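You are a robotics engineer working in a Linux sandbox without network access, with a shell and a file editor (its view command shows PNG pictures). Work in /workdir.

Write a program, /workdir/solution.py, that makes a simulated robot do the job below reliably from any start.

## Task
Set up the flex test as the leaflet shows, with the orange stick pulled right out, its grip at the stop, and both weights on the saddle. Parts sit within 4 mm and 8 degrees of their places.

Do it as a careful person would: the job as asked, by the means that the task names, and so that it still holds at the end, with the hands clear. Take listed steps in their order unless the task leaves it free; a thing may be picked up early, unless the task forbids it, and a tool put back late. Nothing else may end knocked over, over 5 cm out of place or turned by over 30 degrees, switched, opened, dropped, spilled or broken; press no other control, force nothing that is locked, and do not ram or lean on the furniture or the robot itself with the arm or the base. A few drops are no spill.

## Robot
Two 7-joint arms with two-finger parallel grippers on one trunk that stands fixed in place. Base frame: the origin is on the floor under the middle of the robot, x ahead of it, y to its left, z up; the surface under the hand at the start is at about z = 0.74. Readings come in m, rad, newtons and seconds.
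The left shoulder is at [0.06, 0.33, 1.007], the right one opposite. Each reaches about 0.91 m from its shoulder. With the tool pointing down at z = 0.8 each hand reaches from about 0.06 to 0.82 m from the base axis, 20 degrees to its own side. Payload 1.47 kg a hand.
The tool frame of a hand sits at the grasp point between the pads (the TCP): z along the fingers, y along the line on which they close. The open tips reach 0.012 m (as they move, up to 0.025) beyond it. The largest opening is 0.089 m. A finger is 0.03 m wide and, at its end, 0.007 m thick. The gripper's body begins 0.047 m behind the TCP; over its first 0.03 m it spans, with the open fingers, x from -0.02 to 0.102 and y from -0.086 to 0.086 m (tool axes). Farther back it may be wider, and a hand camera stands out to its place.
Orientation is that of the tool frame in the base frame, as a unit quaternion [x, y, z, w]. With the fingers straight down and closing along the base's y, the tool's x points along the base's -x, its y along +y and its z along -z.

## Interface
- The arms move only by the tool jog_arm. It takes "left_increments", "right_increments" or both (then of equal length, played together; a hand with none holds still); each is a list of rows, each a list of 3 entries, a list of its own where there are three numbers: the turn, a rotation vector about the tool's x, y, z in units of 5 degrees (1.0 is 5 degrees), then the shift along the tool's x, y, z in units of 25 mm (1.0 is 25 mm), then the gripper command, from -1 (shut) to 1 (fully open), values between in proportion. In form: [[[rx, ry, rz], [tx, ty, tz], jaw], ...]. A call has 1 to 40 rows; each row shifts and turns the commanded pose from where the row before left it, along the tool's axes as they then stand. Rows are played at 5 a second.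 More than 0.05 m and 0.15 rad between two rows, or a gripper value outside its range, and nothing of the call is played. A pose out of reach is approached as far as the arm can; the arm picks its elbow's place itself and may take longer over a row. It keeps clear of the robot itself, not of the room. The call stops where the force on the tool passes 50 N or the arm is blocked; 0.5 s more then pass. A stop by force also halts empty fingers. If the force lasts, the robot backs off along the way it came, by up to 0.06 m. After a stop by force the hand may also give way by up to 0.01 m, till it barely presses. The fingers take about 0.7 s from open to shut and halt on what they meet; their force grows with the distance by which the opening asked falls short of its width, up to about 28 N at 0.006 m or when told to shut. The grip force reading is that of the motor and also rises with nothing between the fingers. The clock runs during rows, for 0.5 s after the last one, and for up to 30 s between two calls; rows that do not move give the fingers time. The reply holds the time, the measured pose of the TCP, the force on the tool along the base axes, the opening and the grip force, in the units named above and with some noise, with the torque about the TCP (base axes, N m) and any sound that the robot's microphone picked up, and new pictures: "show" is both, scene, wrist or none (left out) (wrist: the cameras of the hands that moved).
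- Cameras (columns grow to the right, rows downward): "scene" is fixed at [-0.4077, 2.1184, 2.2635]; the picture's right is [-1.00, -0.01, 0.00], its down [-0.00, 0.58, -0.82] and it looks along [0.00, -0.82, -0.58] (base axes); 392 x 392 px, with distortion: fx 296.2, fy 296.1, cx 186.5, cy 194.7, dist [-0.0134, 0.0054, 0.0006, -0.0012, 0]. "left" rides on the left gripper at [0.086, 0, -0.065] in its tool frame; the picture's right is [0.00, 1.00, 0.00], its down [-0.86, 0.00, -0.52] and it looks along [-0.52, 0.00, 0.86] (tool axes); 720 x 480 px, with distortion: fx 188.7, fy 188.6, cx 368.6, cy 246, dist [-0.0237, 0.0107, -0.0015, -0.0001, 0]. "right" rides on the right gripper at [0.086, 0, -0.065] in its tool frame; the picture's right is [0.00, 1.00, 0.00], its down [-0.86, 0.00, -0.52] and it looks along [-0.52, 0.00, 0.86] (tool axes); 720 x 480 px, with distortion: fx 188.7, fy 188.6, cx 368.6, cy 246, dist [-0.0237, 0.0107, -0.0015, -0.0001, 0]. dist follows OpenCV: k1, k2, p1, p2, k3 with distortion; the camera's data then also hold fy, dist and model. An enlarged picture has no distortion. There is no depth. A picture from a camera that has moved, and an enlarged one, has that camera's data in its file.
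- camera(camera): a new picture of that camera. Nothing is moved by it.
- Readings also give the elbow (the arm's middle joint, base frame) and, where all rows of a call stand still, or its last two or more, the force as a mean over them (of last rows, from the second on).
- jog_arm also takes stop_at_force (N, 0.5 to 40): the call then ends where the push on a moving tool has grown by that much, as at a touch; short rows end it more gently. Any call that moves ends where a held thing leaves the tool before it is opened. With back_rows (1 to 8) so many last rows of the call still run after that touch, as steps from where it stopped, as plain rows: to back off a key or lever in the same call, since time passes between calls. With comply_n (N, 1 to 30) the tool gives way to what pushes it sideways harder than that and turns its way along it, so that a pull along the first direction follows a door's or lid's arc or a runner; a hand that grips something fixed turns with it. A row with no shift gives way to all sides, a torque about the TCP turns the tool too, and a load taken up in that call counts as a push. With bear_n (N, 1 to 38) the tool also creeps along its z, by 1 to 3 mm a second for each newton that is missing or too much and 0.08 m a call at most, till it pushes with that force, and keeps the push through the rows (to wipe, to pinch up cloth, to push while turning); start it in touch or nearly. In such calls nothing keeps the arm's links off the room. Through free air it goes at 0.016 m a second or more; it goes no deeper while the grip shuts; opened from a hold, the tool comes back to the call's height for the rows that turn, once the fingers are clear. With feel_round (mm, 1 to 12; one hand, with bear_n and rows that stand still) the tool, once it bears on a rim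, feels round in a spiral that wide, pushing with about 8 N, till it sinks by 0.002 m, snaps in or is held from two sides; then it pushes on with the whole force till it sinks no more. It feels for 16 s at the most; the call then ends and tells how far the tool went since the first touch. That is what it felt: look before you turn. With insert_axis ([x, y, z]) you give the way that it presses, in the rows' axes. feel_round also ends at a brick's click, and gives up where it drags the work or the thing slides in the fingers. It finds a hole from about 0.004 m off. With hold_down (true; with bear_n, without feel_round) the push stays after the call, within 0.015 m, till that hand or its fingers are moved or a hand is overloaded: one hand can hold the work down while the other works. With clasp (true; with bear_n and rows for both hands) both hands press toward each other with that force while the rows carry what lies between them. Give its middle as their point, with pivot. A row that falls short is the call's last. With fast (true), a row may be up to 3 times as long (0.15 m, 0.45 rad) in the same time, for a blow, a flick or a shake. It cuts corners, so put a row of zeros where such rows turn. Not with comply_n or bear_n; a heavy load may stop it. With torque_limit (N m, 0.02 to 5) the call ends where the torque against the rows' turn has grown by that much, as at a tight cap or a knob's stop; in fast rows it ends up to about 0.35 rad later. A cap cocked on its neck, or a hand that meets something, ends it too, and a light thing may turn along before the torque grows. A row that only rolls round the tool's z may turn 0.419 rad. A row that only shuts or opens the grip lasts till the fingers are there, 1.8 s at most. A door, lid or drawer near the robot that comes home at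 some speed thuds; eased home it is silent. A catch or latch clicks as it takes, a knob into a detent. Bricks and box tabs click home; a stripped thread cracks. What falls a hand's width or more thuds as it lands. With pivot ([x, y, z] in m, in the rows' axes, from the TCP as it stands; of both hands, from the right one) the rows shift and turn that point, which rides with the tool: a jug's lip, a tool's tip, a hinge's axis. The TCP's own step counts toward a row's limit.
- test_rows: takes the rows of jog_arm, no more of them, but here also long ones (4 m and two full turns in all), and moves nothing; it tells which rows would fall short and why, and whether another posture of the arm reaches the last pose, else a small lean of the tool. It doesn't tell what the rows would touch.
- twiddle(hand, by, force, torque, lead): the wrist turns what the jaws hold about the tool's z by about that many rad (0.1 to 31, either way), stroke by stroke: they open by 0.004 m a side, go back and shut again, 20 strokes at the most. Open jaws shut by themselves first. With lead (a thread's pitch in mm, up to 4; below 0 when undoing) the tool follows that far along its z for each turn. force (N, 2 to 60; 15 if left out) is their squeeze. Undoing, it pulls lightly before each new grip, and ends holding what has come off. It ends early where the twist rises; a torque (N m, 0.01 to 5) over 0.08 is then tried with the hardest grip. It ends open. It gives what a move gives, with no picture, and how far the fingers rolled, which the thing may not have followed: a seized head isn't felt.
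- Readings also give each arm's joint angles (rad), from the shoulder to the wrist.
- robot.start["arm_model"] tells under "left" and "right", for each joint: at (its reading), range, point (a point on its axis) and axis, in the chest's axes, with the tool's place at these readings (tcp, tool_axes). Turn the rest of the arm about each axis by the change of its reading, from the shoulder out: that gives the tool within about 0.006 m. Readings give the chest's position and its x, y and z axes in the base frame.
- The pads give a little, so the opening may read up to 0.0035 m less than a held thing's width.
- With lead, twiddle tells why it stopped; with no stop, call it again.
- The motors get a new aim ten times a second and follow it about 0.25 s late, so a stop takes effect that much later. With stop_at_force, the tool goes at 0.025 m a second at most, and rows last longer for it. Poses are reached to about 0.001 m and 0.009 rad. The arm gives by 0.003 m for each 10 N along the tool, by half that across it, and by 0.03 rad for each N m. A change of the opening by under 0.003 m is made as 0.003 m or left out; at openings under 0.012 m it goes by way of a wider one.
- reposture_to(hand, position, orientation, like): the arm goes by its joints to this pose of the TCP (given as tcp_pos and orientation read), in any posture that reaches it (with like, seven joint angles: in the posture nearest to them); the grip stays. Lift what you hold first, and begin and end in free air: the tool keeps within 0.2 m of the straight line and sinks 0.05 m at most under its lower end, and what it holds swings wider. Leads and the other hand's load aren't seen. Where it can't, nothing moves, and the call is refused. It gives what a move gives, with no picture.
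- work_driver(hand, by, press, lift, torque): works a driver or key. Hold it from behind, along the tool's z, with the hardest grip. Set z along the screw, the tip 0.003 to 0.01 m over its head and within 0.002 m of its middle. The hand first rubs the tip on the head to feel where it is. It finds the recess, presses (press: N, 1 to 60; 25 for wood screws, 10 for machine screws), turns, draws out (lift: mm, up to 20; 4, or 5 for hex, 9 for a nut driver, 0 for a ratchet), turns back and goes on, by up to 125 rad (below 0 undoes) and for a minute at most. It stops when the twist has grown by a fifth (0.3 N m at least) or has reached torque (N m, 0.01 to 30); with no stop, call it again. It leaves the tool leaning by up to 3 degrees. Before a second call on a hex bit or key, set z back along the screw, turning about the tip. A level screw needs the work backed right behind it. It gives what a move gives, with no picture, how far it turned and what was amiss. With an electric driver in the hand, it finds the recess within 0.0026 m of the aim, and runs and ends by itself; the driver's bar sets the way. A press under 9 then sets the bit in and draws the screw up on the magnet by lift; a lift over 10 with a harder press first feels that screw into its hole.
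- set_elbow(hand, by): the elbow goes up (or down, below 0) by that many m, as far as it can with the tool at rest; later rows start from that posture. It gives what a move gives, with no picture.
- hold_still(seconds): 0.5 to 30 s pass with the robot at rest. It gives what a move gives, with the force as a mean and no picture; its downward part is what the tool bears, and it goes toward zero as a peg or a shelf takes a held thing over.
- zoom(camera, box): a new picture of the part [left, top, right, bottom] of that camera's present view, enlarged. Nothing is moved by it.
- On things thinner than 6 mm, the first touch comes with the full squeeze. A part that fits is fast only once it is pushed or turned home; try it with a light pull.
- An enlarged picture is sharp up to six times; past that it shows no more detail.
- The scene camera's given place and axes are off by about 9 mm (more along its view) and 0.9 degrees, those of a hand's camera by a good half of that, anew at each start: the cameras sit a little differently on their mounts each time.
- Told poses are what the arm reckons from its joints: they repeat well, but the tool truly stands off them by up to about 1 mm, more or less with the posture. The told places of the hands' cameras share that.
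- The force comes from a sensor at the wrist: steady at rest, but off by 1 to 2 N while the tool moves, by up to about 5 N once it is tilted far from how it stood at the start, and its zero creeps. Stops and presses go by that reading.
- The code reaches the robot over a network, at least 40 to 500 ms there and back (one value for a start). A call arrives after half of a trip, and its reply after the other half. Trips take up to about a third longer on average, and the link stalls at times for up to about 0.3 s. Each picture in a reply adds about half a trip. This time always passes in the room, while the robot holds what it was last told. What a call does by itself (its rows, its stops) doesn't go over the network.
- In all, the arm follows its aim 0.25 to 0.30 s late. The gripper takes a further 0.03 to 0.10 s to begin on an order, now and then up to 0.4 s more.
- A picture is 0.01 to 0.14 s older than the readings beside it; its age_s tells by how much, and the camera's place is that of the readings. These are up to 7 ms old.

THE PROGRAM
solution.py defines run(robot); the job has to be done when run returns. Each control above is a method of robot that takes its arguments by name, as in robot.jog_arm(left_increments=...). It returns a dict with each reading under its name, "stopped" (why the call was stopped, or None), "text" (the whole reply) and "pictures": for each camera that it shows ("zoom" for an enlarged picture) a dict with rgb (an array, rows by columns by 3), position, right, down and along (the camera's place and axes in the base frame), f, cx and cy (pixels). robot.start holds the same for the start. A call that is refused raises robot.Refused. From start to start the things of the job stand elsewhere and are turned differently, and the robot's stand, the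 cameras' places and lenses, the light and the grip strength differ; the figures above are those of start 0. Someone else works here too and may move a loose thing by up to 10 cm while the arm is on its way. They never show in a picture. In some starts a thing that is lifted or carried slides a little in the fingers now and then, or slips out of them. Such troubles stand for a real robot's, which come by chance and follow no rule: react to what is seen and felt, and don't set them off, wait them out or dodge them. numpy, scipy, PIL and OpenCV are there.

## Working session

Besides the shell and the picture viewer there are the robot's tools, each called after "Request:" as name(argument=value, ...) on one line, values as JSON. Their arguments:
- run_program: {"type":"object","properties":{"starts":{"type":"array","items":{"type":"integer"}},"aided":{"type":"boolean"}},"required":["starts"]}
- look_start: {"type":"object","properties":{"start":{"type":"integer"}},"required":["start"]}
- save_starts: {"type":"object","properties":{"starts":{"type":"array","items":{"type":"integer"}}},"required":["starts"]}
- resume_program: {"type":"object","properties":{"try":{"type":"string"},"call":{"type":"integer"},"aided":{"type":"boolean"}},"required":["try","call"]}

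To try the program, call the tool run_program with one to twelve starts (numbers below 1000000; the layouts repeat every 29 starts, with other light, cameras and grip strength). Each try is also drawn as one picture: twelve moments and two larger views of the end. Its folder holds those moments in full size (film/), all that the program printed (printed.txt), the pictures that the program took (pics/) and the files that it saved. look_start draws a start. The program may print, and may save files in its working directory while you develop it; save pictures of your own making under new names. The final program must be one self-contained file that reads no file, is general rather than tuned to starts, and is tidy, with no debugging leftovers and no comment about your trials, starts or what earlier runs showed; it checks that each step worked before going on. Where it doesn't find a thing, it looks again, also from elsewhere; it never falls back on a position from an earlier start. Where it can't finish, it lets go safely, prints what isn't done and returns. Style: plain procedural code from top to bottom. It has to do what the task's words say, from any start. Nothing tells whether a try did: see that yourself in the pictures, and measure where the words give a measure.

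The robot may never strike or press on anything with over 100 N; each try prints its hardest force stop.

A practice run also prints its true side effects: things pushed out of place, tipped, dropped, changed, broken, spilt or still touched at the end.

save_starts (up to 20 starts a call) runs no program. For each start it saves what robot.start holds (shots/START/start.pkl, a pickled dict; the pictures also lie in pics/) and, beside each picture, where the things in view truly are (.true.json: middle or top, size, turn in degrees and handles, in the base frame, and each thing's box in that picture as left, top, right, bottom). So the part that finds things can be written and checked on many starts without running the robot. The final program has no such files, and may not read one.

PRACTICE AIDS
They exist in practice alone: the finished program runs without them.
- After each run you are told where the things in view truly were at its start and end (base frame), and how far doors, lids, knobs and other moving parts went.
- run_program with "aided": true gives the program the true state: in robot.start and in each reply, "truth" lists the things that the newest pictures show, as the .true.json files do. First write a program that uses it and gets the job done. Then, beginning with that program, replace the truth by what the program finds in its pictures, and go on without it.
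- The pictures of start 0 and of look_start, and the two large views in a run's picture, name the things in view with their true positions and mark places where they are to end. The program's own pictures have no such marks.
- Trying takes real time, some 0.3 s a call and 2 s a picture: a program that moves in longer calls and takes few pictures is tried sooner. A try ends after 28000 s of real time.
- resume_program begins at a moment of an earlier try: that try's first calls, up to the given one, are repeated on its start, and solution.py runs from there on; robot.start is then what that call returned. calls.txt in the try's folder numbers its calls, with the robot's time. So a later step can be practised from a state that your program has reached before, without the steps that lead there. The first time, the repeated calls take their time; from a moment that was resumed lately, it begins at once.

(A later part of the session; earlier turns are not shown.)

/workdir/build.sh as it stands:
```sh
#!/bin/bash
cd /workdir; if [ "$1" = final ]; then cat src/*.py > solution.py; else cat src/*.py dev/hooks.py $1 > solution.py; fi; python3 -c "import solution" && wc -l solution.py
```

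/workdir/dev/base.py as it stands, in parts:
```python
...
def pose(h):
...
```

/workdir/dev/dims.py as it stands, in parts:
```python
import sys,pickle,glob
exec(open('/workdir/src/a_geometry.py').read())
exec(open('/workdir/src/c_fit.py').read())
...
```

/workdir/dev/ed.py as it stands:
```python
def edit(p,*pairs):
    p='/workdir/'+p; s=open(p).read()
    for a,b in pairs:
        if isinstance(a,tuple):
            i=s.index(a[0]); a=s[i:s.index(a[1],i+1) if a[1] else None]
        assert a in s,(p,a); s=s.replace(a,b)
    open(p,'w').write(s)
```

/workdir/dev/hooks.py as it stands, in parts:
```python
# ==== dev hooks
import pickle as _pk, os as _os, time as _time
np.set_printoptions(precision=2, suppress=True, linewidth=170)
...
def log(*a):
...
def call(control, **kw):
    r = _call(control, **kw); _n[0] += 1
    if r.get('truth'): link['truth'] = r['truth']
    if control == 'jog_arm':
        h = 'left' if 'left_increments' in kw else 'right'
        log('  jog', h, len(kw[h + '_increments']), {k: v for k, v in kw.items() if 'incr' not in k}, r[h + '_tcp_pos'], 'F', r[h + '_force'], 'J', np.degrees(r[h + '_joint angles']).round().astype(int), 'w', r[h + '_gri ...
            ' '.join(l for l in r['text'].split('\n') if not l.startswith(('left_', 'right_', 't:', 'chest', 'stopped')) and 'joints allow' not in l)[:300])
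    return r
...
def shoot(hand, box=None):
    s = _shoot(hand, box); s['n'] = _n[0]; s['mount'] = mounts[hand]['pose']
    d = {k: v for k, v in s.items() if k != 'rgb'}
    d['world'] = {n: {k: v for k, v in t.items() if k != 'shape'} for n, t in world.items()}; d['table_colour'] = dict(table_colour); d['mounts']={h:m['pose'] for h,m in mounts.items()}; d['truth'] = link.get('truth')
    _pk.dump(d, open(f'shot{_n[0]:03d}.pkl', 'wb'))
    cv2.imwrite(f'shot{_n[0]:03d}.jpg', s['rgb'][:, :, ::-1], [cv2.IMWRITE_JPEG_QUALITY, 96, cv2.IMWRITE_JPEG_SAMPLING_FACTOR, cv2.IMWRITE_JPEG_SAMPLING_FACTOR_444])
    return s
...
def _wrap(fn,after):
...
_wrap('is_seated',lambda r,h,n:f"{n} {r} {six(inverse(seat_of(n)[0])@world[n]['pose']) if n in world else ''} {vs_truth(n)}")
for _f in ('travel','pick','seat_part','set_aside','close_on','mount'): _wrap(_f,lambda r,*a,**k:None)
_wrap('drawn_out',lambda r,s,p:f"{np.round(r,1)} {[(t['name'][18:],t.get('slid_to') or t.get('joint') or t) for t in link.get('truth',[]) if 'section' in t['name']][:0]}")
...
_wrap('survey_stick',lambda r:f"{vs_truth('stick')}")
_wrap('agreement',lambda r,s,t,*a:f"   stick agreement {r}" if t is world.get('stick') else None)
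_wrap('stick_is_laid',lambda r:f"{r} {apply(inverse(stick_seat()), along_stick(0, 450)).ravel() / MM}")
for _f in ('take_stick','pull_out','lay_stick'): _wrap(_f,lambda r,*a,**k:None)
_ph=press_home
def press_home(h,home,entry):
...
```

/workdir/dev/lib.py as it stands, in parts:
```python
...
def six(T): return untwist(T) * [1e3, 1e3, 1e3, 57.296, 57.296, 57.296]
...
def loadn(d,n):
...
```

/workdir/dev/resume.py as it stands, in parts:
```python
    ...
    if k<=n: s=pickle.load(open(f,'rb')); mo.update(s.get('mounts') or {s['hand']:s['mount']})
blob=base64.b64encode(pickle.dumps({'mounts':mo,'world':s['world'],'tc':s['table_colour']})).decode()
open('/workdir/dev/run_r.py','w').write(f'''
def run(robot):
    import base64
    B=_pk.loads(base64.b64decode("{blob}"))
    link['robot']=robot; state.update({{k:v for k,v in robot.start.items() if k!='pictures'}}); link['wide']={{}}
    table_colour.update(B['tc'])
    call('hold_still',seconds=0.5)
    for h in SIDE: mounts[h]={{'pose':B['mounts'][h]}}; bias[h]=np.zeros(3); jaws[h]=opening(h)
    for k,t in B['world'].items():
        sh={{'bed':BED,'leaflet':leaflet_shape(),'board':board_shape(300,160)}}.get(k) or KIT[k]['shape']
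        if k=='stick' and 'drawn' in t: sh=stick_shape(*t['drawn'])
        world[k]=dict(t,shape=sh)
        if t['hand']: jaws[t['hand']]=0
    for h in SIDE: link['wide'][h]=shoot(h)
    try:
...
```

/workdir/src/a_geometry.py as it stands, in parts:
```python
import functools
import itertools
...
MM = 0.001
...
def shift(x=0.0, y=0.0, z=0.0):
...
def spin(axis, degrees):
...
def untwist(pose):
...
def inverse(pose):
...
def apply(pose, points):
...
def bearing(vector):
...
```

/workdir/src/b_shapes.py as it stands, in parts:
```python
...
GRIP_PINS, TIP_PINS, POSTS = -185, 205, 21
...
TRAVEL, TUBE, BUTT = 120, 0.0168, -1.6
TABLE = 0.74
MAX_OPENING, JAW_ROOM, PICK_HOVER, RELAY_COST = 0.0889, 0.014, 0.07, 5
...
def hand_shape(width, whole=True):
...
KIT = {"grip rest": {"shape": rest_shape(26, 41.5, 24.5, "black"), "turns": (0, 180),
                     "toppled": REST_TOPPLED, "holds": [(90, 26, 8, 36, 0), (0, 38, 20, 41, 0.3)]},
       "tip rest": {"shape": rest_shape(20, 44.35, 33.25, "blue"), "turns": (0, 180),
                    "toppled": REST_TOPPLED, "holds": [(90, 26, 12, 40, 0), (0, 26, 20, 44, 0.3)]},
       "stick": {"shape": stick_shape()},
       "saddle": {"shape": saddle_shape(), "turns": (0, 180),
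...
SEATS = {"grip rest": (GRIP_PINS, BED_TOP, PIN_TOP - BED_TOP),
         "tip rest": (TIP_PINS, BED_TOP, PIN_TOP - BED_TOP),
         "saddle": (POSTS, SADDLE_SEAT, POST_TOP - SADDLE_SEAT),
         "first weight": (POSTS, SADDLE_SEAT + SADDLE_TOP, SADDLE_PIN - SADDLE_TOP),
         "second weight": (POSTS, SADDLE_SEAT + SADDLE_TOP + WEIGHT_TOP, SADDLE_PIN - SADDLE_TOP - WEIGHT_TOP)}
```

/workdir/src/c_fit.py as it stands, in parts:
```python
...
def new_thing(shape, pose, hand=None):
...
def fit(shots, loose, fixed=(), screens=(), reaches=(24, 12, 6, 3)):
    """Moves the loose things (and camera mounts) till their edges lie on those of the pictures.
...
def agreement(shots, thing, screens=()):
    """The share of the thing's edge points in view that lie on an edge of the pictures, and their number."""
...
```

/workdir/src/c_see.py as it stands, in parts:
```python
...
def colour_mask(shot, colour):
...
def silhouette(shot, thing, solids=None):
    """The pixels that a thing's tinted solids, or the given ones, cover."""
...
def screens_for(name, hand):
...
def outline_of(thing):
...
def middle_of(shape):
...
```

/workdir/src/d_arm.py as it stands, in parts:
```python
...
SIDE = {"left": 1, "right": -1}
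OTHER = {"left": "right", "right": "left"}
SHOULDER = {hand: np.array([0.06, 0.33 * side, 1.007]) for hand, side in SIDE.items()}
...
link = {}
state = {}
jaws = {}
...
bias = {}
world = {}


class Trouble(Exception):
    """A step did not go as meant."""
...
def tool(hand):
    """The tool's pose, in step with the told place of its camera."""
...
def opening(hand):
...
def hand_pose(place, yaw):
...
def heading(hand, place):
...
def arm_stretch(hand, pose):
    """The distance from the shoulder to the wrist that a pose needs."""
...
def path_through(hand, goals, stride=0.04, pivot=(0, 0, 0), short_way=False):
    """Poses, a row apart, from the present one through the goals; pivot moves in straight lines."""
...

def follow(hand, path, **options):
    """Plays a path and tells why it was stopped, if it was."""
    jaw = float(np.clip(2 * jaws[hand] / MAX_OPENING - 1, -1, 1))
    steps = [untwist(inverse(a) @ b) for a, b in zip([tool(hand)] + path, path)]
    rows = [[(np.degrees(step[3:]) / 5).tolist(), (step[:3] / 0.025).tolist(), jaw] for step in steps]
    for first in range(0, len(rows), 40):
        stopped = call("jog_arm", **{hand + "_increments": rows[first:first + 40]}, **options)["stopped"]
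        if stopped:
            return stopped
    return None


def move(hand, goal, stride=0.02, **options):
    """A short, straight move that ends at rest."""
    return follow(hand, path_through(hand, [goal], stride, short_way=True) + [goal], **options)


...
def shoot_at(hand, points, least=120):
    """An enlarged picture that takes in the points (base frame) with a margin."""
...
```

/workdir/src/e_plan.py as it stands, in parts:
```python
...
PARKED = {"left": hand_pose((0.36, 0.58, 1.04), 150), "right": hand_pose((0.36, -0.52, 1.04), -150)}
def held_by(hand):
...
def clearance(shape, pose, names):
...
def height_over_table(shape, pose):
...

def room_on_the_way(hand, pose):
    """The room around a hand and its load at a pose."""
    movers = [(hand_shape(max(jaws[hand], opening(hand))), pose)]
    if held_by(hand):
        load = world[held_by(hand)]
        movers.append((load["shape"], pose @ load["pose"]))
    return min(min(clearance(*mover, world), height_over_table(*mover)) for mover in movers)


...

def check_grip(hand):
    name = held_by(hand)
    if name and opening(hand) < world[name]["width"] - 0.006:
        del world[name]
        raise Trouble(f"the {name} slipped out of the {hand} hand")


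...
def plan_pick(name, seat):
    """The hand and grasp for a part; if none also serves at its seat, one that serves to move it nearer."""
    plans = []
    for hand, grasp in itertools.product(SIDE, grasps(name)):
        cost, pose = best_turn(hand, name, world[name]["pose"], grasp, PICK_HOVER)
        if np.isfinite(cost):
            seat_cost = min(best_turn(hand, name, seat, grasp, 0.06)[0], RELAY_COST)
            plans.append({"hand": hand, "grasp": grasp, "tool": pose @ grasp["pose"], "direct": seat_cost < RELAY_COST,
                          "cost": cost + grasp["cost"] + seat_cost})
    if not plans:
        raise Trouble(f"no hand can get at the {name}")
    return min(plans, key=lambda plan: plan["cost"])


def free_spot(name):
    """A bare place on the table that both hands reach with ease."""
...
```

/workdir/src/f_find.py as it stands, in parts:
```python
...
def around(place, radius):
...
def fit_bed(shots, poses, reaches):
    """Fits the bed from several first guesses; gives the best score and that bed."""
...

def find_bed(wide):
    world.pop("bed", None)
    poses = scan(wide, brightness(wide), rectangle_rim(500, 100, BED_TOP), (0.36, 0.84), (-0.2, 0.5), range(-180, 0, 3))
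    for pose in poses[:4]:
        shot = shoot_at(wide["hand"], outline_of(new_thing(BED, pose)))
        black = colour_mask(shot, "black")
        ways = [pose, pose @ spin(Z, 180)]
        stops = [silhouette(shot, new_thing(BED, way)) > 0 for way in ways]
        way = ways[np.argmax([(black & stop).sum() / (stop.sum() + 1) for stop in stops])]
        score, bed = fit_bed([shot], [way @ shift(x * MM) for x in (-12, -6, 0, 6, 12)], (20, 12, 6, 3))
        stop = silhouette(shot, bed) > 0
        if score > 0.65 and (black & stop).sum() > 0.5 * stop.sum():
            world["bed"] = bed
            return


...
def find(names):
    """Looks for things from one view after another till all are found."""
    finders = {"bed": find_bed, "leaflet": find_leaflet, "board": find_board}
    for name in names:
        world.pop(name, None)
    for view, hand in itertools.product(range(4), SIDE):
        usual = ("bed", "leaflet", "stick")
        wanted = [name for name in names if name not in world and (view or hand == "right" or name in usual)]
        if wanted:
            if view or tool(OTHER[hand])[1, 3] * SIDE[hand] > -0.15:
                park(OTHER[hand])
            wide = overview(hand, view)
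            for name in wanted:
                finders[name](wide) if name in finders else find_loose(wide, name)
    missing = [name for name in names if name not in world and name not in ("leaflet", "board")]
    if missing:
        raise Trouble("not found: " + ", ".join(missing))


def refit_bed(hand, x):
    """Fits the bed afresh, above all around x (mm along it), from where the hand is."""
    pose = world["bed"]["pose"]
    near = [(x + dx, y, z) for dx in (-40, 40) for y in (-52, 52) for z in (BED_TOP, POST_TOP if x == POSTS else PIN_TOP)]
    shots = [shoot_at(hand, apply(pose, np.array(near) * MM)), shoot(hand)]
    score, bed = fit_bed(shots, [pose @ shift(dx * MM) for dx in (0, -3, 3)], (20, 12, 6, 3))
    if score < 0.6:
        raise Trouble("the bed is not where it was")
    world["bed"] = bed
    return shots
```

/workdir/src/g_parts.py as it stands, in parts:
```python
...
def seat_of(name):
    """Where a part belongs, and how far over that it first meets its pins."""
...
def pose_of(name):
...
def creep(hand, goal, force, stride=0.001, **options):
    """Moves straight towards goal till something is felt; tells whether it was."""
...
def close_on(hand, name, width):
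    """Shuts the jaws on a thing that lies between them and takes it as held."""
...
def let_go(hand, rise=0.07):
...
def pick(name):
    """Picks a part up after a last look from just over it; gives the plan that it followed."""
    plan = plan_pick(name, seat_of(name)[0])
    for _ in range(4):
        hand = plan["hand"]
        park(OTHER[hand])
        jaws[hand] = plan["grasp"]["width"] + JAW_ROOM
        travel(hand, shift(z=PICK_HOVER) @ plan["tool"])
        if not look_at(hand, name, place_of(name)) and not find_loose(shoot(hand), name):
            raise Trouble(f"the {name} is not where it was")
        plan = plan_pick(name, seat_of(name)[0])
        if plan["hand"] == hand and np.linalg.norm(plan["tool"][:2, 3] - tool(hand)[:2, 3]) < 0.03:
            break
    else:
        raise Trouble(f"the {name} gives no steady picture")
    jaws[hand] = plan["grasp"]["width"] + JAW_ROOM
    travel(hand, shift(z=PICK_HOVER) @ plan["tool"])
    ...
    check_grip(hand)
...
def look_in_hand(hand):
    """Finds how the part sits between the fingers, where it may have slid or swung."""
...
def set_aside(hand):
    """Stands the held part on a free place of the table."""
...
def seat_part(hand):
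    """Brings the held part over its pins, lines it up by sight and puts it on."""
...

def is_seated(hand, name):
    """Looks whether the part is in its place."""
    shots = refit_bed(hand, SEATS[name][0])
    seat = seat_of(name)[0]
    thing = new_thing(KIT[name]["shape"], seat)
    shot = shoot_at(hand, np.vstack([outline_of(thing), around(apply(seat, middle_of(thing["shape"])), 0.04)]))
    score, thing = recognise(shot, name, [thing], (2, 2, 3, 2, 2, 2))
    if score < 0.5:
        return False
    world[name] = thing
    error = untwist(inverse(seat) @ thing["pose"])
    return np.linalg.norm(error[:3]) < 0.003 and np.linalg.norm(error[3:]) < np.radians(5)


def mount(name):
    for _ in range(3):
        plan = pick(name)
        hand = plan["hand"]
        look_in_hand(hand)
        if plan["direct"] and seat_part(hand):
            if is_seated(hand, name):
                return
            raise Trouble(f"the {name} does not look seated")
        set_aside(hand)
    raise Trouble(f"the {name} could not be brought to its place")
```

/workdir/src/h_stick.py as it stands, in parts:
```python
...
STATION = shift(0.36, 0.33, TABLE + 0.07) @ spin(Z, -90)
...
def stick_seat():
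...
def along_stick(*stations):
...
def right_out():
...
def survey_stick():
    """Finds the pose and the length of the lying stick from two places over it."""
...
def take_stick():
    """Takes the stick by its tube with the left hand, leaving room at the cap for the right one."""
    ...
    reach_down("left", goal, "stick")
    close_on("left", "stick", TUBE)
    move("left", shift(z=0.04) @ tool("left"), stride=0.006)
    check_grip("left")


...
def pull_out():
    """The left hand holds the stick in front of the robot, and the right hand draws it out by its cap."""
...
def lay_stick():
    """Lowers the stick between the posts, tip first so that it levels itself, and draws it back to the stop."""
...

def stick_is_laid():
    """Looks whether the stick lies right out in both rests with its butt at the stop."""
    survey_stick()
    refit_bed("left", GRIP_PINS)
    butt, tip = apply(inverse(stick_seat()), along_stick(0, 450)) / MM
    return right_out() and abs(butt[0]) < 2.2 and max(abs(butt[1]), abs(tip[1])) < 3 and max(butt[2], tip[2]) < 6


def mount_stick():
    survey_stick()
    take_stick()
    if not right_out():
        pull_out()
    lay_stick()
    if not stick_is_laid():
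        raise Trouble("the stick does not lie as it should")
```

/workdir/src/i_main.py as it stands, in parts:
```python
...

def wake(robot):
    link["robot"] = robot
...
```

View /tmp/m.png

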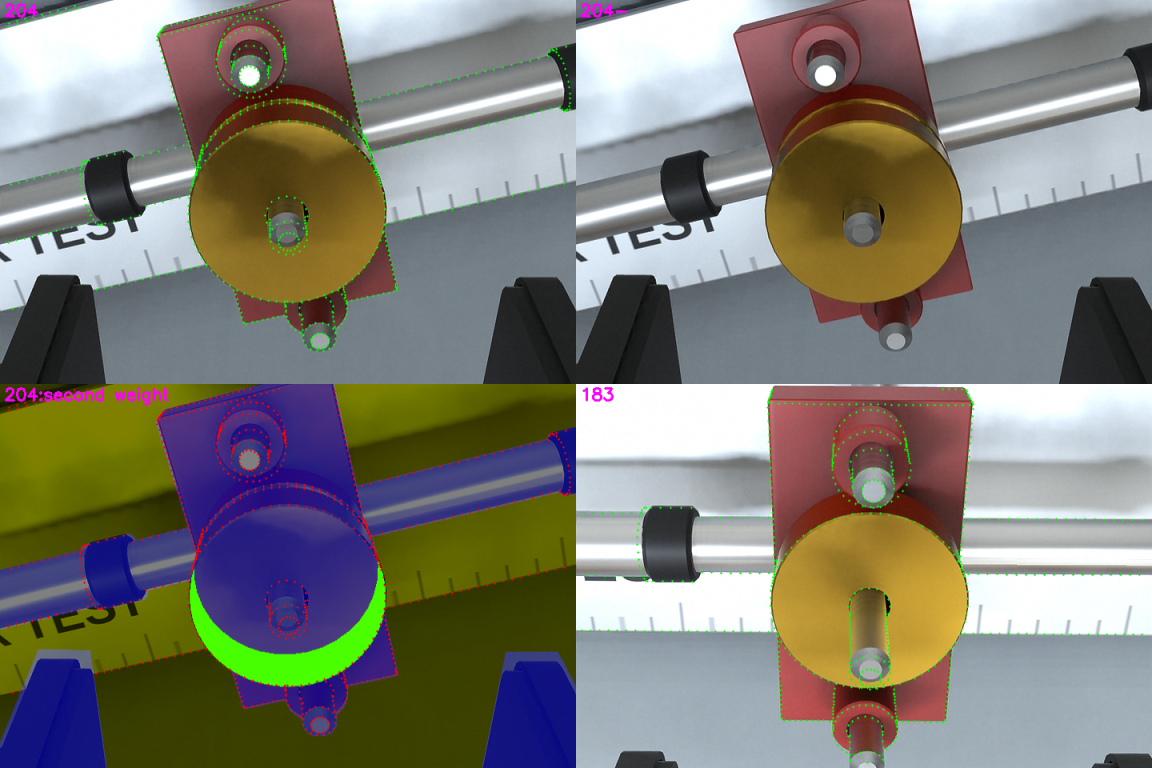

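```bash
cd /workdir && cp /tmp/m.png /tmp/m1.png && python3 dev/show.py 021_start5 133+ 134+ 133- 185+ && cp /tmp/m.png /tmp/m2.png && cp /tmp/m1.png /tmp/m.png && echo ok
```

```text
ok
```

View /tmp/m2.png

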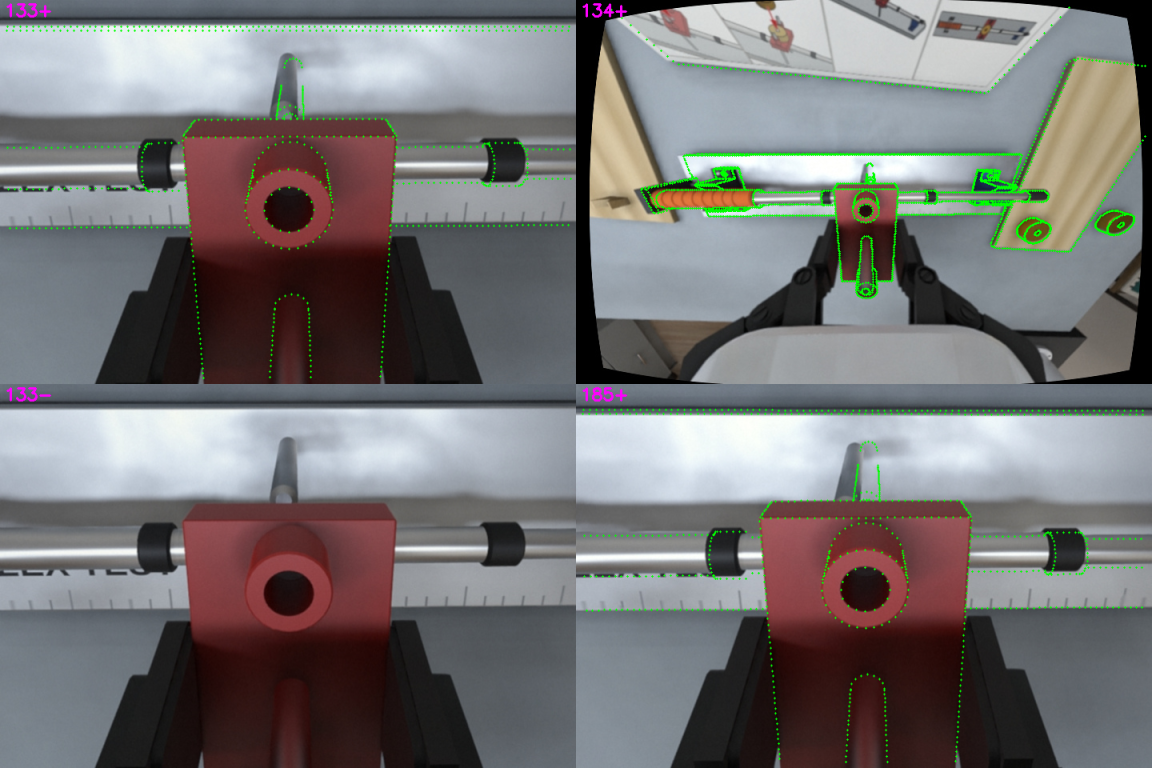

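```bash
cd /workdir && cat > /tmp/a.py <<'EOF'
exec(open('/workdir/dev/lib.py').read())
d=glob.glob('/workdir/runs/021_start5')[0]
a=loadn(d,133); b=loadn(d,134); shots=[a,b]; pose=world['bed']['pose']
for reaches in ((20,12,6,3),(10,6,3)):
  for dx in (0,-3,3,-6,6):
    sc,bed=fit_bed(shots,[pose@shift(dx*MM)],reaches)
    print(reaches,dx,round(sc,3),six(inverse(pose)@bed['pose']),[round(agreement([s],bed,screens_for('bed','right'))[0],2) for s in shots],[agreement([s],bed,screens_for('bed','right'))[1] for s in shots])
EOF
python3 /tmp/a.py; grep -hE "fit_bed +score|refit_bed" runs/021_start*/log.txt | paste - - | sed -E 's/.*score ([0-9.]+).*err (\[[^]]*\]).*/\1 \2/' | tr '\n' ';'
```

```text
(20, 12, 6, 3) 0 0.845 [-1.51  2.35  1.1  -0.1  -0.08  0.18] [np.float64(0.68), np.float64(0.91)] [301, 756]
(20, 12, 6, 3) -3 0.846 [-1.51  2.35  1.09 -0.1  -0.08  0.18] [np.float64(0.68), np.float64(0.91)] [301, 756]
(20, 12, 6, 3) 3 0.856 [ 4.21  2.83  2.3  -0.01  0.08  0.12] [np.float64(0.88), np.float64(0.85)] [298, 746]
(20, 12, 6, 3) -6 0.962 [-2.04  2.88  2.61  0.11  0.2   0.12] [np.float64(0.96), np.float64(0.96)] [297, 755]
(20, 12, 6, 3) 6 0.852 [ 4.23  2.83  2.3  -0.02  0.08  0.12] [np.float64(0.87), np.float64(0.85)] [298, 746]
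(10, 6, 3) 0 0.848 [-1.51  2.34  1.08 -0.1  -0.08  0.18] [np.float64(0.68), np.float64(0.92)] [300, 756]
(10, 6, 3) -3 0.848 [-1.51  2.34  1.08 -0.1  -0.08  0.18] [np.float64(0.68), np.float64(0.92)] [300, 756]
(10, 6, 3) 3 0.853 [ 4.22  2.83  2.3  -0.02  0.08  0.12] [np.float64(0.87), np.float64(0.85)] [298, 746]
(10, 6, 3) -6 0.961 [-2.04  2.88  2.61  0.1   0.2   0.12] [np.float64(0.96), np.float64(0.96)] [297, 755]
(10, 6, 3) 6 0.847 [ 5.85  2.79  2.1  -0.04  0.13  0.09] [np.float64(0.87), np.float64(0.84)] [298, 744]
[22.6 #16] fit_bed    score 0.93 (0.3s)	[68.5 #38] fit_bed    score 0.93 (0.3s);[68.5 #38] refit_bed at [591.4 270.5 795.9] yaw -87.2 tilt 0.1 | err [ 0.4 -0.5 -1.1] tyaw -87.0 ttilt 0 (3.0s)	[85.7 #48] fit_bed    score 0.84 (0.4s);[85.7 #48] refit_bed at [591.1 270.7 795.8] yaw -87.2 tilt 0.1 | err [ 0.1 -0.3 -1.2] tyaw -87.0 ttilt 0 (2.4s)	[112.7 #62] fit_bed    score 0.86 (0.3s);[112.7 #62] refit_bed at [591.6 270.7 795.6] yaw -87.2 tilt 0.1 | err [ 0.6 -0.3 -1.4] tyaw -87.0 ttilt 0 (2.7s)	[154.6 #85] fit_bed    score 0.79 (0.2s);[154.6 #85] refit_bed at [591.7 270.8 795.6] yaw -87.2 tilt 0.1 | err [ 0.7 -0.2 -1.4] tyaw -87.0 ttilt 0 (2.1s)	[237.9 #116] fit_bed    score 0.93 (0.3s);[237.9 #116] refit_bed at [591.1 271.4 794.7] yaw -87.2 tilt 0.1 | err [ 0.1  0.4 -2.3] tyaw -87.0 ttilt 0 (2.5s)	[242.6 #120] fit_bed    score 0.95 (0.2s);[242.6 #120] refit_bed at [591.2 271.  795.1] yaw -87.2 tilt 0.2 | err [ 0.2  0.  -1.9] tyaw -87.0 ttilt 0 (2.6s)	[273.8 #137] fit_bed    score 0.95 (0.5s);[273.8 #137] refit_bed at [591.1 271.1 794.9] yaw -87.2 tilt 0.2 | err [ 0.1  0.1 -2.1] tyaw -87.0 ttilt 0 (2.8s)	[301.6 #149] fit_bed    score 0.95 (0.3s);[301.6 #149] refit_bed at [591.1 271.7 795. ] yaw -87.2 tilt 0.2 | err [ 0.1  0.7 -2. ] tyaw -87.0 ttilt 0 (7.4s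)	[333.3 #160] fit_bed    score 0.93 (0.3s);[333.3 #160] refit_bed at [591.2 271.1 795.4] yaw -87.2 tilt 0.3 | err [ 0.2  0.1 -1.6] tyaw -87.0 ttilt 0 (2.0s)	[358.9 #173] fit_bed    score 0.84 (0.3s);[358.9 #173] refit_bed at [591.3 271.2 795.6] yaw -87.2 tilt 0.3 | err [ 0.3  0.2 -1.4] tyaw -87.0 ttilt 0 (2.6s)	[380.4 #182] fit_bed    score 0.87 (0.3s);[380.4 #182] refit_bed at [591.3 271.2 795.9] yaw -87.1 tilt 0.3 | err [ 0.3  0.2 -1.1] tyaw -87.0 ttilt 0 (2.1s)	[406.4 #195] fit_bed    score 0.97 (0.4s);[406.4 #195] refit_bed at [591.1 271.2 795.4] yaw -87.2 tilt 0.2 | err [ 0.1  0.2 -1.6] tyaw -87.0 ttilt 0 (2.8s)	[423.4 #203] fit_bed    score 0.95 (0.4s);[423.4 #203] refit_bed at [591.1 271.4 795.5] yaw -87.2 tilt 0.2 | err [ 0.1  0.4 -1.5] tyaw -87.0 ttilt 0 (2.3s)	[16.7 #15] fit_bed    score 0.88 (0.3s);0.84 [ 0.4  0.5 -1.7];0.88 [ 0.5  0.4 -1.7];0.94 [ 1.8 -0.5  0.2];0.91 [ 1.8 -0.5  0.5];0.91 [ 0.9  1.3 -0.9];0.95 [ 0.7  1.1 -1.3];0.92 [ 0.8  0.8 -2. ];0.95 [ 1.5  1.  -0. ];0.93 [1.5 0.2 0.1];0.78 [ 1.   1.2 -1. ];0.82 [ 1.1  1.2 -0.9];0.81 [ 0.9  0.9 -1. ];0.81 [ 0.9  1.3 -1. ];[22.5 #15] fit_bed    score 0.93 (0.3s)	[75.8 #37] fit_bed    score 0.91 (0.2s);[75.8 #37] refit_bed at [564.5 214.6 795. ] yaw -85.4 tilt 0.2 | err [ 0.5 -1.4 -2. ] tyaw -85.0 ttilt 0 (6.5s)	[102.2 #47] fit_bed    score 0.91 (0.2s);[102.2 #47] refit_bed at [564.6 214.9 795.1] yaw -85.4 tilt 0.2 | err [ 0.6 -1.1 -1.9] tyaw -85.0 ttilt 0 (2.8s)	[134.3 #61] fit_bed    score 0.81 (0.3s);[134.3 #61] refit_bed at [566.2 217.  796.1] yaw -85.4 tilt 0.2 | err [ 2.2  1.  -0.9] tyaw -85.0 ttilt 0 (4.2s)	[155.5 #71] fit_bed    score 0.78 (0.2s);[155.5 #71] refit_bed at [566.4 217.  796.4] yaw -85.2 tilt 0.2 | err [ 2.4  1.  -0.6] tyaw -85.0 ttilt 0 (2.7s)	[244.8 #102] fit_bed    score 0.93 (0.3s);[244.8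 #102] refit_bed at [564.2 216.1 794.3] yaw -85.4 tilt 0.2 | err [ 0.2  0.1 -2.7] tyaw -85.0 ttilt 0 (3.7s)	[251.2 #106] fit_bed    score 0.97 (0.2s);[251.2 #106] refit_bed at [564.5 215.9 794.3] yaw -85.4 tilt 0.2 | err [ 0.5 -0.1 -2.7] tyaw -85.0 ttilt 0 (3.7s)	[283.9 #121] fit_bed    score 0.94 (0.3s);[283.9 #121] refit_bed at [564.  215.9 794.5] yaw -85.4 tilt 0.2 | err [ 0.  -0.1 -2.5] tyaw -85.0 ttilt 0 (3.2s)	[319.8 #134] fit_bed    score 0.85 (0.3s);[319.8 #134] refit_bed at [567.2 211.9 796.8] yaw -85.3 tilt 0.2 | err [ 3.2 -4.1 -0.2] tyaw -85.0 ttilt 0 (3.6s)	[419.7 #186] fit_bed    score 0.96 (0.3s);[419.7 #186] refit_bed at [566.5 217.9 797. ] yaw -85.3 tilt 0.0 | err [ 2.5  1.9 -0. ] tyaw -85.0 ttilt 0 (3.8s)	[445.8 #195] fit_bed    score 0.95 (0.4s);[445.8 #195] refit_bed at [566.5 218.  797.4] yaw -85.3 tilt 0.3 | err [2.5 2.  0.4] tyaw -85.0 ttilt 0 (2.7s)	[484.1 #209] fit_bed    score 0.81 (0.4s);[484.1 #209] refit_bed at [564.4 216.3 795.3] yaw -85.3 tilt 0.3 | err [ 0.4  0.3 -1.7] tyaw -85.0 ttilt 0 (3.9s)	[509.6 #218] fit_bed    score 0.82 (0.3s);[509.6 #218] refit_bed at [564.3 216.  794.9] yaw -85.3 tilt 0.4 | err [ 0.3  0.  -2.1] tyaw -85.0 ttilt 0 (2.9s)	[542.8 #232] fit_bed    score 0.96 (0.4s);[542.8 #232] refit_bed at [566.5 217.9 797.4] yaw -85.3 tilt 0.4 | err [2.5 1.9 0.4] tyaw -85.0 ttilt 0 (3.7s)	[563.4 #240] fit_bed    score 0.95 (0.3s);[563.4 #240] refit_bed at [566.5 218.1 797.5] yaw -85.3 tilt 0.5 | err [2.5 2.1 0.5] tyaw -85.0 ttilt 0 (2.5s)	;
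```

```bash
cd /workdir && python3 - <<'EOF'
exec(open('/workdir/dev/ed.py').read())
edit('src/d_arm.py',(('def follow(','def move('),'''def rows_along(hand, path):
    jaw = float(np.clip(2 * jaws[hand] / MAX_OPENING - 1, -1, 1))
    steps = [untwist(inverse(a) @ b) for a, b in zip([tool(hand)] + path, path)]
    return [[(np.degrees(step[3:]) / 5).tolist(), (step[:3] / 0.025).tolist(), jaw] for step in steps]


def can_follow(hand, path):
    rows = rows_along(hand, path[::-(len(path) // 41 + 1)][::-1])
    return "fall short" not in link["robot"].test_rows(**{hand + "_increments": rows})["text"]


def follow(hand, path, **options):
    """Plays a path and tells why it was stopped, if it was."""
    rows = rows_along(hand, path)
    for first in range(0, len(rows), 40):
        stopped = call("jog_arm", **{hand + "_increments": rows[first:first + 40]}, **options)["stopped"]
        if stopped:
            return stopped
    return None


'''),('world = {}\n','world = {}\nmounted = []\nsetbacks = collections.Counter()\n'))
edit('src/a_geometry.py',('import functools','import collections\nimport functools'))
edit('src/e_plan.py',(('def room_on_the_way','def check_grip'),'''def room_on_the_way(hand, pose, floor):
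    """The room around a hand and its load at a pose, and over a level so high above the table."""
    movers = [(hand_shape(max(jaws[hand], opening(hand))), pose)]
    if held_by(hand):
        load = world[held_by(hand)]
        movers.append((load["shape"], pose @ load["pose"]))
    return min(min(clearance(*mover, world), height_over_table(*mover) - floor) for mover in movers)


def at_height(pose, z):
    return shift(z=max(z - pose[2, 3], 0)) @ pose


def route(hand, goal, margin, pivot):
    """A path up, across and down to goal, as low as leaves room on the way."""
    start, best = tool(hand), (-1, None)
    inward = shift(*(SHOULDER[hand] - (start[:3, 3] + goal[:3, 3]) / 2) * (0.25, 0.25, 0))
    floor = 0.055 * (np.linalg.norm(start[:2, 3] - goal[:2, 3]) > 0.03)
    easy = max(0.64, arm_stretch(hand, start), arm_stretch(hand, goal))
    for z in np.arange(min(start[2, 3], goal[2, 3], 1.15), 1.16, 0.02):
        first, last = at_height(start, z), at_height(goal, z)
        for goals in ([first, last], [first, inward @ first, inward @ last, last]):
            across = path_through(hand, goals, pivot=pivot)[len(path_through(hand, [first])) - 1:]
            room = min(room_on_the_way(hand, pose, floor) for pose in across[::2] + [last])
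            strain = max(max(arm_stretch(hand, pose) for pose in across) - easy, 0)
            best = max(best, (min(room, margin) - strain, goals), key=lambda entry: entry[0])
        if best[0] >= margin:
            break
    return path_through(hand, best[1] + [goal], pivot=pivot) + [goal]


def travel(hand, goal, margin=0.018, pivot=(0, 0, 0)):
    """Takes a hand to goal; an empty one whose arm is wound up goes by way of its parking place."""
    path = route(hand, goal, margin, pivot)
    if not can_follow(hand, path) and not held_by(hand):
        park(hand)
        path = route(hand, goal, margin, pivot)
    stopped = follow(hand, path) if can_follow(hand, path) else "out of reach"
    check_grip(hand)
    if stopped or np.linalg.norm(tool(hand)[:3, 3] - goal[:3, 3]) > 0.01:
        raise Trouble(f"the {hand} hand did not get through ({stopped})")


def park(hand):
    """Takes a hand out of the way and unwinds its arm there."""
    goal = PARKED[hand]
    if np.linalg.norm(tool(hand)[:3, 3] - goal[:3, 3]) > 0.02:
        if follow(hand, route(hand, goal, 0.04, (0, 0, 0))):
            raise Trouble(f"the {hand} hand met something on its way aside")
    if np.abs(np.array(state[hand + "_joint angles"]) - PARKED_JOINTS).max() > 1:
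        call("reposture_to", hand=hand, position=goal[:3, 3].tolist(), like=PARKED_JOINTS,
             orientation=Rotation.from_matrix(goal[:3, :3]).as_quat().tolist())


'''),
('-150)}\n','-150)}\nPARKED_JOINTS = [-0.1, -0.35, -0.5, 2.1, -0.2, 1.3, -1.1]\n'),
('''            plans.append({"hand": hand,''','''            cost += setbacks[name, hand] * (0.6 + 0.4 * np.sin(len(plans) + setbacks[name, hand]))
            plans.append({"hand": hand,'''))
edit('src/f_find.py',('''            world["bed"] = bed
            return
''','''            note_bed(bed)
            return
'''),('def find_bed(','''def note_bed(bed):
    """Takes a new pose of the bed, and with it of what is mounted on it."""
    world["bed"] = bed
    for name in mounted:
        world[name]["pose"] = stick_seat() if name == "stick" else seat_of(name)[0]


def find_bed('''),
(('    score, bed = fit_bed(shots, [pose @ shift(dx * MM)',None),'''    starts = [(0, 0, 0), (-5, 0, 0), (5, 0, 0), *itertools.product((-3, 3), (-2, 2), (-2, 2))]
    score, bed = fit_bed(shots, [pose @ shift(*np.array(start) * MM) for start in starts], (16, 10, 6, 3))
    if score < 0.65:
        raise Trouble("the bed is not where it was")
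    note_bed(bed)
'''))
edit('src/g_parts.py',(('def is_seated(',None),'''def is_seated(hand, name):
    """Looks whether the part is in its place."""
    world.pop(name, None)
    refit_bed(hand, SEATS[name][0])
    seat, screens = seat_of(name)[0], screens_for(name, hand)
    part = new_thing(KIT[name]["shape"], seat)
    shot = shoot_at(hand, np.vstack([outline_of(part), around(apply(seat, middle_of(part["shape"])), 0.04)]))
    fit([shot], [(part, (2, 2, 3, 2, 2, 2))], screens=screens, reaches=(20, 12, 6, 3))
    coloured = colour_mask(shot, part["shape"]["colours"][0])[silhouette(shot, part) > 0].mean()
    error = untwist(inverse(seat) @ part["pose"])
    if (coloured > 0.35 and agreement([shot], part, screens)[0] > 0.55 and np.linalg.norm(error[:2]) < 0.003
            and abs(error[2]) < 0.004 and np.linalg.norm(error[3:]) < np.radians(5)):
        world[name] = part
    return name in world


def mount_part(name):
    for _ in range(3):
        plan = pick(name)
        hand = plan["hand"]
        look_in_hand(hand)
        if plan["direct"] and seat_part(hand):
            if is_seated(hand, name):
                return
            raise Trouble(f"the {name} does not look seated")
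        set_aside(hand)
    raise Trouble(f"the {name} could not be brought to its place")
'''),('''        hand = plan["hand"]
        park(OTHER[hand])
''','''        hand = link["working"] = plan["hand"]
        park(OTHER[hand])
'''))
edit('src/h_stick.py',('''    close_on("left", "stick", TUBE)
    move("left", shift(z=0.04) @ tool("left"), stride=0.006)
    check_grip("left")
''','''    close_on("left", "stick", TUBE)
'''),(('def stick_is_laid(',None),'''def stick_is_laid():
    """Looks whether the stick lies right out in both rests, and slides it to the stop if there is a gap."""
    for _ in range(3):
        survey_stick()
        seen = pose_of("stick")
        refit_bed("left", GRIP_PINS)
        butt, tip = apply(inverse(stick_seat()) @ seen, [(0, 0, 0), (0.45, 0, 0)]) / MM
        if not right_out() or max(abs(butt[1]), abs(tip[1])) > 3 or max(abs(butt[2]), abs(tip[2])) > 6 or butt[0] > 25:
            return False
        if butt[0] < 2.5:
            return True
        world["stick"]["pose"] = seen
        take_stick()
        creep("left", shift(*stick_seat()[:3, 0] * -(butt[0] + 0.5) * MM) @ tool("left"), 7)
        let_go("left", rise=0.1)
    return False


def mount_stick():
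    survey_stick()
    take_stick()
    move("left", shift(z=0.04) @ tool("left"), stride=0.006)
    check_grip("left")
    if not right_out():
        pull_out()
    lay_stick()
    if not stick_is_laid():
        raise Trouble("the stick does not lie as it should")
'''))
edit('src/i_main.py',('def wake(','STEPS = ["grip rest", "tip rest", "stick", "saddle", "first weight", "second weight"]\n\n\ndef wake('))
open('/workdir/src/i_main.py','a').write('''

def empty_hands():
    """Puts down whatever the hands hold and lifts them clear."""
    for hand in sorted(SIDE, key=lambda hand: held_by(hand) is not None):
        name = held_by(hand)
        try:
            if name:
                spot = STATION if name == "stick" else shift(z=0.03) @ free_spot(name) @ spin(Z, bearing(pose_of(name)[:3, 0]))
                travel(hand, spot @ inverse(world[name]["pose"]))
        except (Trouble, link["robot"].Refused) as trouble:
            print("While putting down:", trouble)
        if held_by(hand):
            follow(hand, path_through(hand, [shift(z=TABLE - tool(hand)[2, 3]) @ tool(hand)], 0.003, short_way=True),
                   stop_at_force=3)
        if tool(hand)[2, 3] < TABLE + 0.2:
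            let_go(hand)


def in_place(name):
    """Looks whether a step that met trouble has come out right all the same."""
    if name == "stick":
        find(["stick"])
        return np.linalg.norm((pose_of("stick") - stick_seat())[:3, 3]) < 0.03 and stick_is_laid()
    seat = seat_of(name)[0]
    views = [(hand, hand_pose(seat[:3, 3] + 0.13 * Z, heading(hand, seat[:3, 3]) + 150 * SIDE[hand]) @ shift(-0.04))
             for hand in SIDE]
    hand, view = min(views, key=lambda entry: arm_stretch(*entry))
    park(OTHER[hand])
    jaws[hand] = MAX_OPENING
    travel(hand, view)
    return is_seated(hand, name)


def carry_out(name):
    """Does one step; after trouble it empties the hands, looks at everything afresh and tries again."""
    for attempt in range(8):
        try:
            if attempt:
                empty_hands()
                find(["bed"])
                if in_place(name):
                    return
            if attempt or "bed" not in world:
                find([other for other in ["bed", "leaflet", "board"] if other not in world] + STEPS[len(mounted):])
            return mount_stick() if name == "stick" else mount_part(name)
        except (Trouble, link["robot"].Refused) as trouble:
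            print(f"Trouble with the {name}: {trouble}")
            setbacks[name, link.get("working")] += 1
    raise Trouble(f"gave up on the {name}")


def run(robot):
    try:
        wake(robot)
        for name in STEPS:
            carry_out(name)
            mounted.append(name)
        if not stick_is_laid():
            mounted.remove("stick")
    except (Trouble, robot.Refused) as trouble:
        print("Stopping:", trouble)
    try:
        empty_hands()
        for hand in SIDE:
            park(hand)
    except (Trouble, robot.Refused) as trouble:
        print("The hands may not be clear:", trouble)
    undone = [name for name in STEPS if name not in mounted]
    print("Not in place: " + ", ".join(undone) if undone else "The flex test is set up.")
''')
edit('dev/hooks.py',("'close_on','mount')","'close_on','mount_part','empty_hands','park','in_place')"),
("    if control == 'jog_arm':","    if control == 'reposture_to': log('REPOSTURE',kw['hand'],np.degrees(r[kw['hand']+'_joint angles']).round(),r['stopped'],r[kw['hand']+'_tcp_pos'])\n    if control == 'jog_arm':"),
("_ph=press_home","_wrap('can_follow',lambda r,h,p:None if r else f'CANNOT {h} {p[-1][:3,3]}')\n_ph=press_home"),
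("""r,s,t,*a:f"   stick agreement {r}" if t is world.get('stick') else None""","""r,s,t,*a:f"   agreement {r[0]:.2f} {r[1]}" if _sys._getframe(2).f_code.co_name in ('is_seated','survey_stick') else None"""),
("import pickle as _pk,","import sys as _sys, pickle as _pk,"),
("""{r} {apply(inverse(stick_seat()), along_stick(0, 450)).ravel() / MM}""","""{r} {apply(inverse(stick_seat()), along_stick(0, 450)).ravel() / MM if 'stick' in world else ''}"""))
edit('dev/resume.py',("    for h in SIDE: link['wide']","    mounted.extend(B['mounted'])\n    for h in SIDE: link['wide']"),("'tc':s['table_colour']","'tc':s['table_colour'],'mounted':s.get('mounted',[])"))
edit('dev/hooks.py',("d['table_colour'] = dict(table_colour);","d['table_colour'] = dict(table_colour); d['mounted']=list(mounted);"))
EOF
echo > dev/none.py; grep -h "jog right.*0.3[56].*-0.5[12]" runs/021*/log.txt | sed -E 's/.*J (\[[^]]*\]).*/R \1/' | head -8;  grep -h "jog left.*0.3[56].*, 0.5[78]" runs/021*/log.txt | sed -E 's/.*J (\[[^]]*\]).*/L \1/' | head -8; ./build.sh dev/none.py
```

```text
R [ 10 -30 -34 128 -17  79 -47]
R [ 12 -31 -35 127 -17  79 -46]
R [ 32 -41 -47 127 -29  85 -34]
R [ 26 -37 -45 127 -25  82 -39]
R [ 17 -32 -38 127 -19  80 -44]
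R [  7 -29 -32 128 -15  78 -48]
R [  4 -28 -29 127 -14  78 -49]
R [ 43 -49 -51 125 -36  91 -27]
L [ 27 -33 -52 121 -26  81 -46]
L [ 32 -37 -55 120 -30  84 -43]
L [ 44 -49 -58 120 -40  91 -34]
L [ 39 -43 -58 120 -35  87 -39]
L [ 103   21 -149  122   11   76  -80]
L [ 45 -50 -58 119 -41  92 -33]
L [ 49 -55 -58 118 -44  96 -30]
1690 solution.py
```

```bash
cd /workdir && python3 - <<'EOF'
exec(open('/workdir/dev/ed.py').read())
edit('src/e_plan.py',('[-0.1, -0.35, -0.5, 2.1, -0.2, 1.3, -1.1]','[0.1, -0.5, -0.6, 2.15, -0.3, 1.36, -0.9]'))
edit('src/f_find.py',('''    for name in names:
        world.pop(name, None)
''','''    for hand in SIDE:
        if tool(hand)[2, 3] < TABLE + 0.24:
            park(hand)
    for name in names:
        world.pop(name, None)
'''))
EOF
cat > dev/sum.sh <<'EOF'
#!/bin/bash
# sum.sh RUN: one-line-per-event summary
for d in /workdir/runs/$1*; do echo "== $(basename $d) $(grep -c . $d/calls.txt) calls; press: $(grep press_home $d/log.txt | sed -E 's/.*(left|right) (True|False) calls ([0-9]+).*/\1\2\3/; s/left/L/; s/right/R/; s/True//; s/False/!/' | tr '\n' ' ') gap: $(grep stick_is_laid $d/log.txt | sed -E 's/.*(True|False) \[ *([-0-9.]+).*/\1/' | tr '\n' ' ')"
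grep -E "TROUBLE|CANNOT|REPOSTURE|out of reach|left the tool|thud" $d/log.txt | sed -E 's/ F \[.*J \[[^]]*\]//' | cut -c1-${2:-170}; done
EOF
chmod +x dev/sum.sh; ./build.sh dev/none.py
```

```text
1693 solution.py
```

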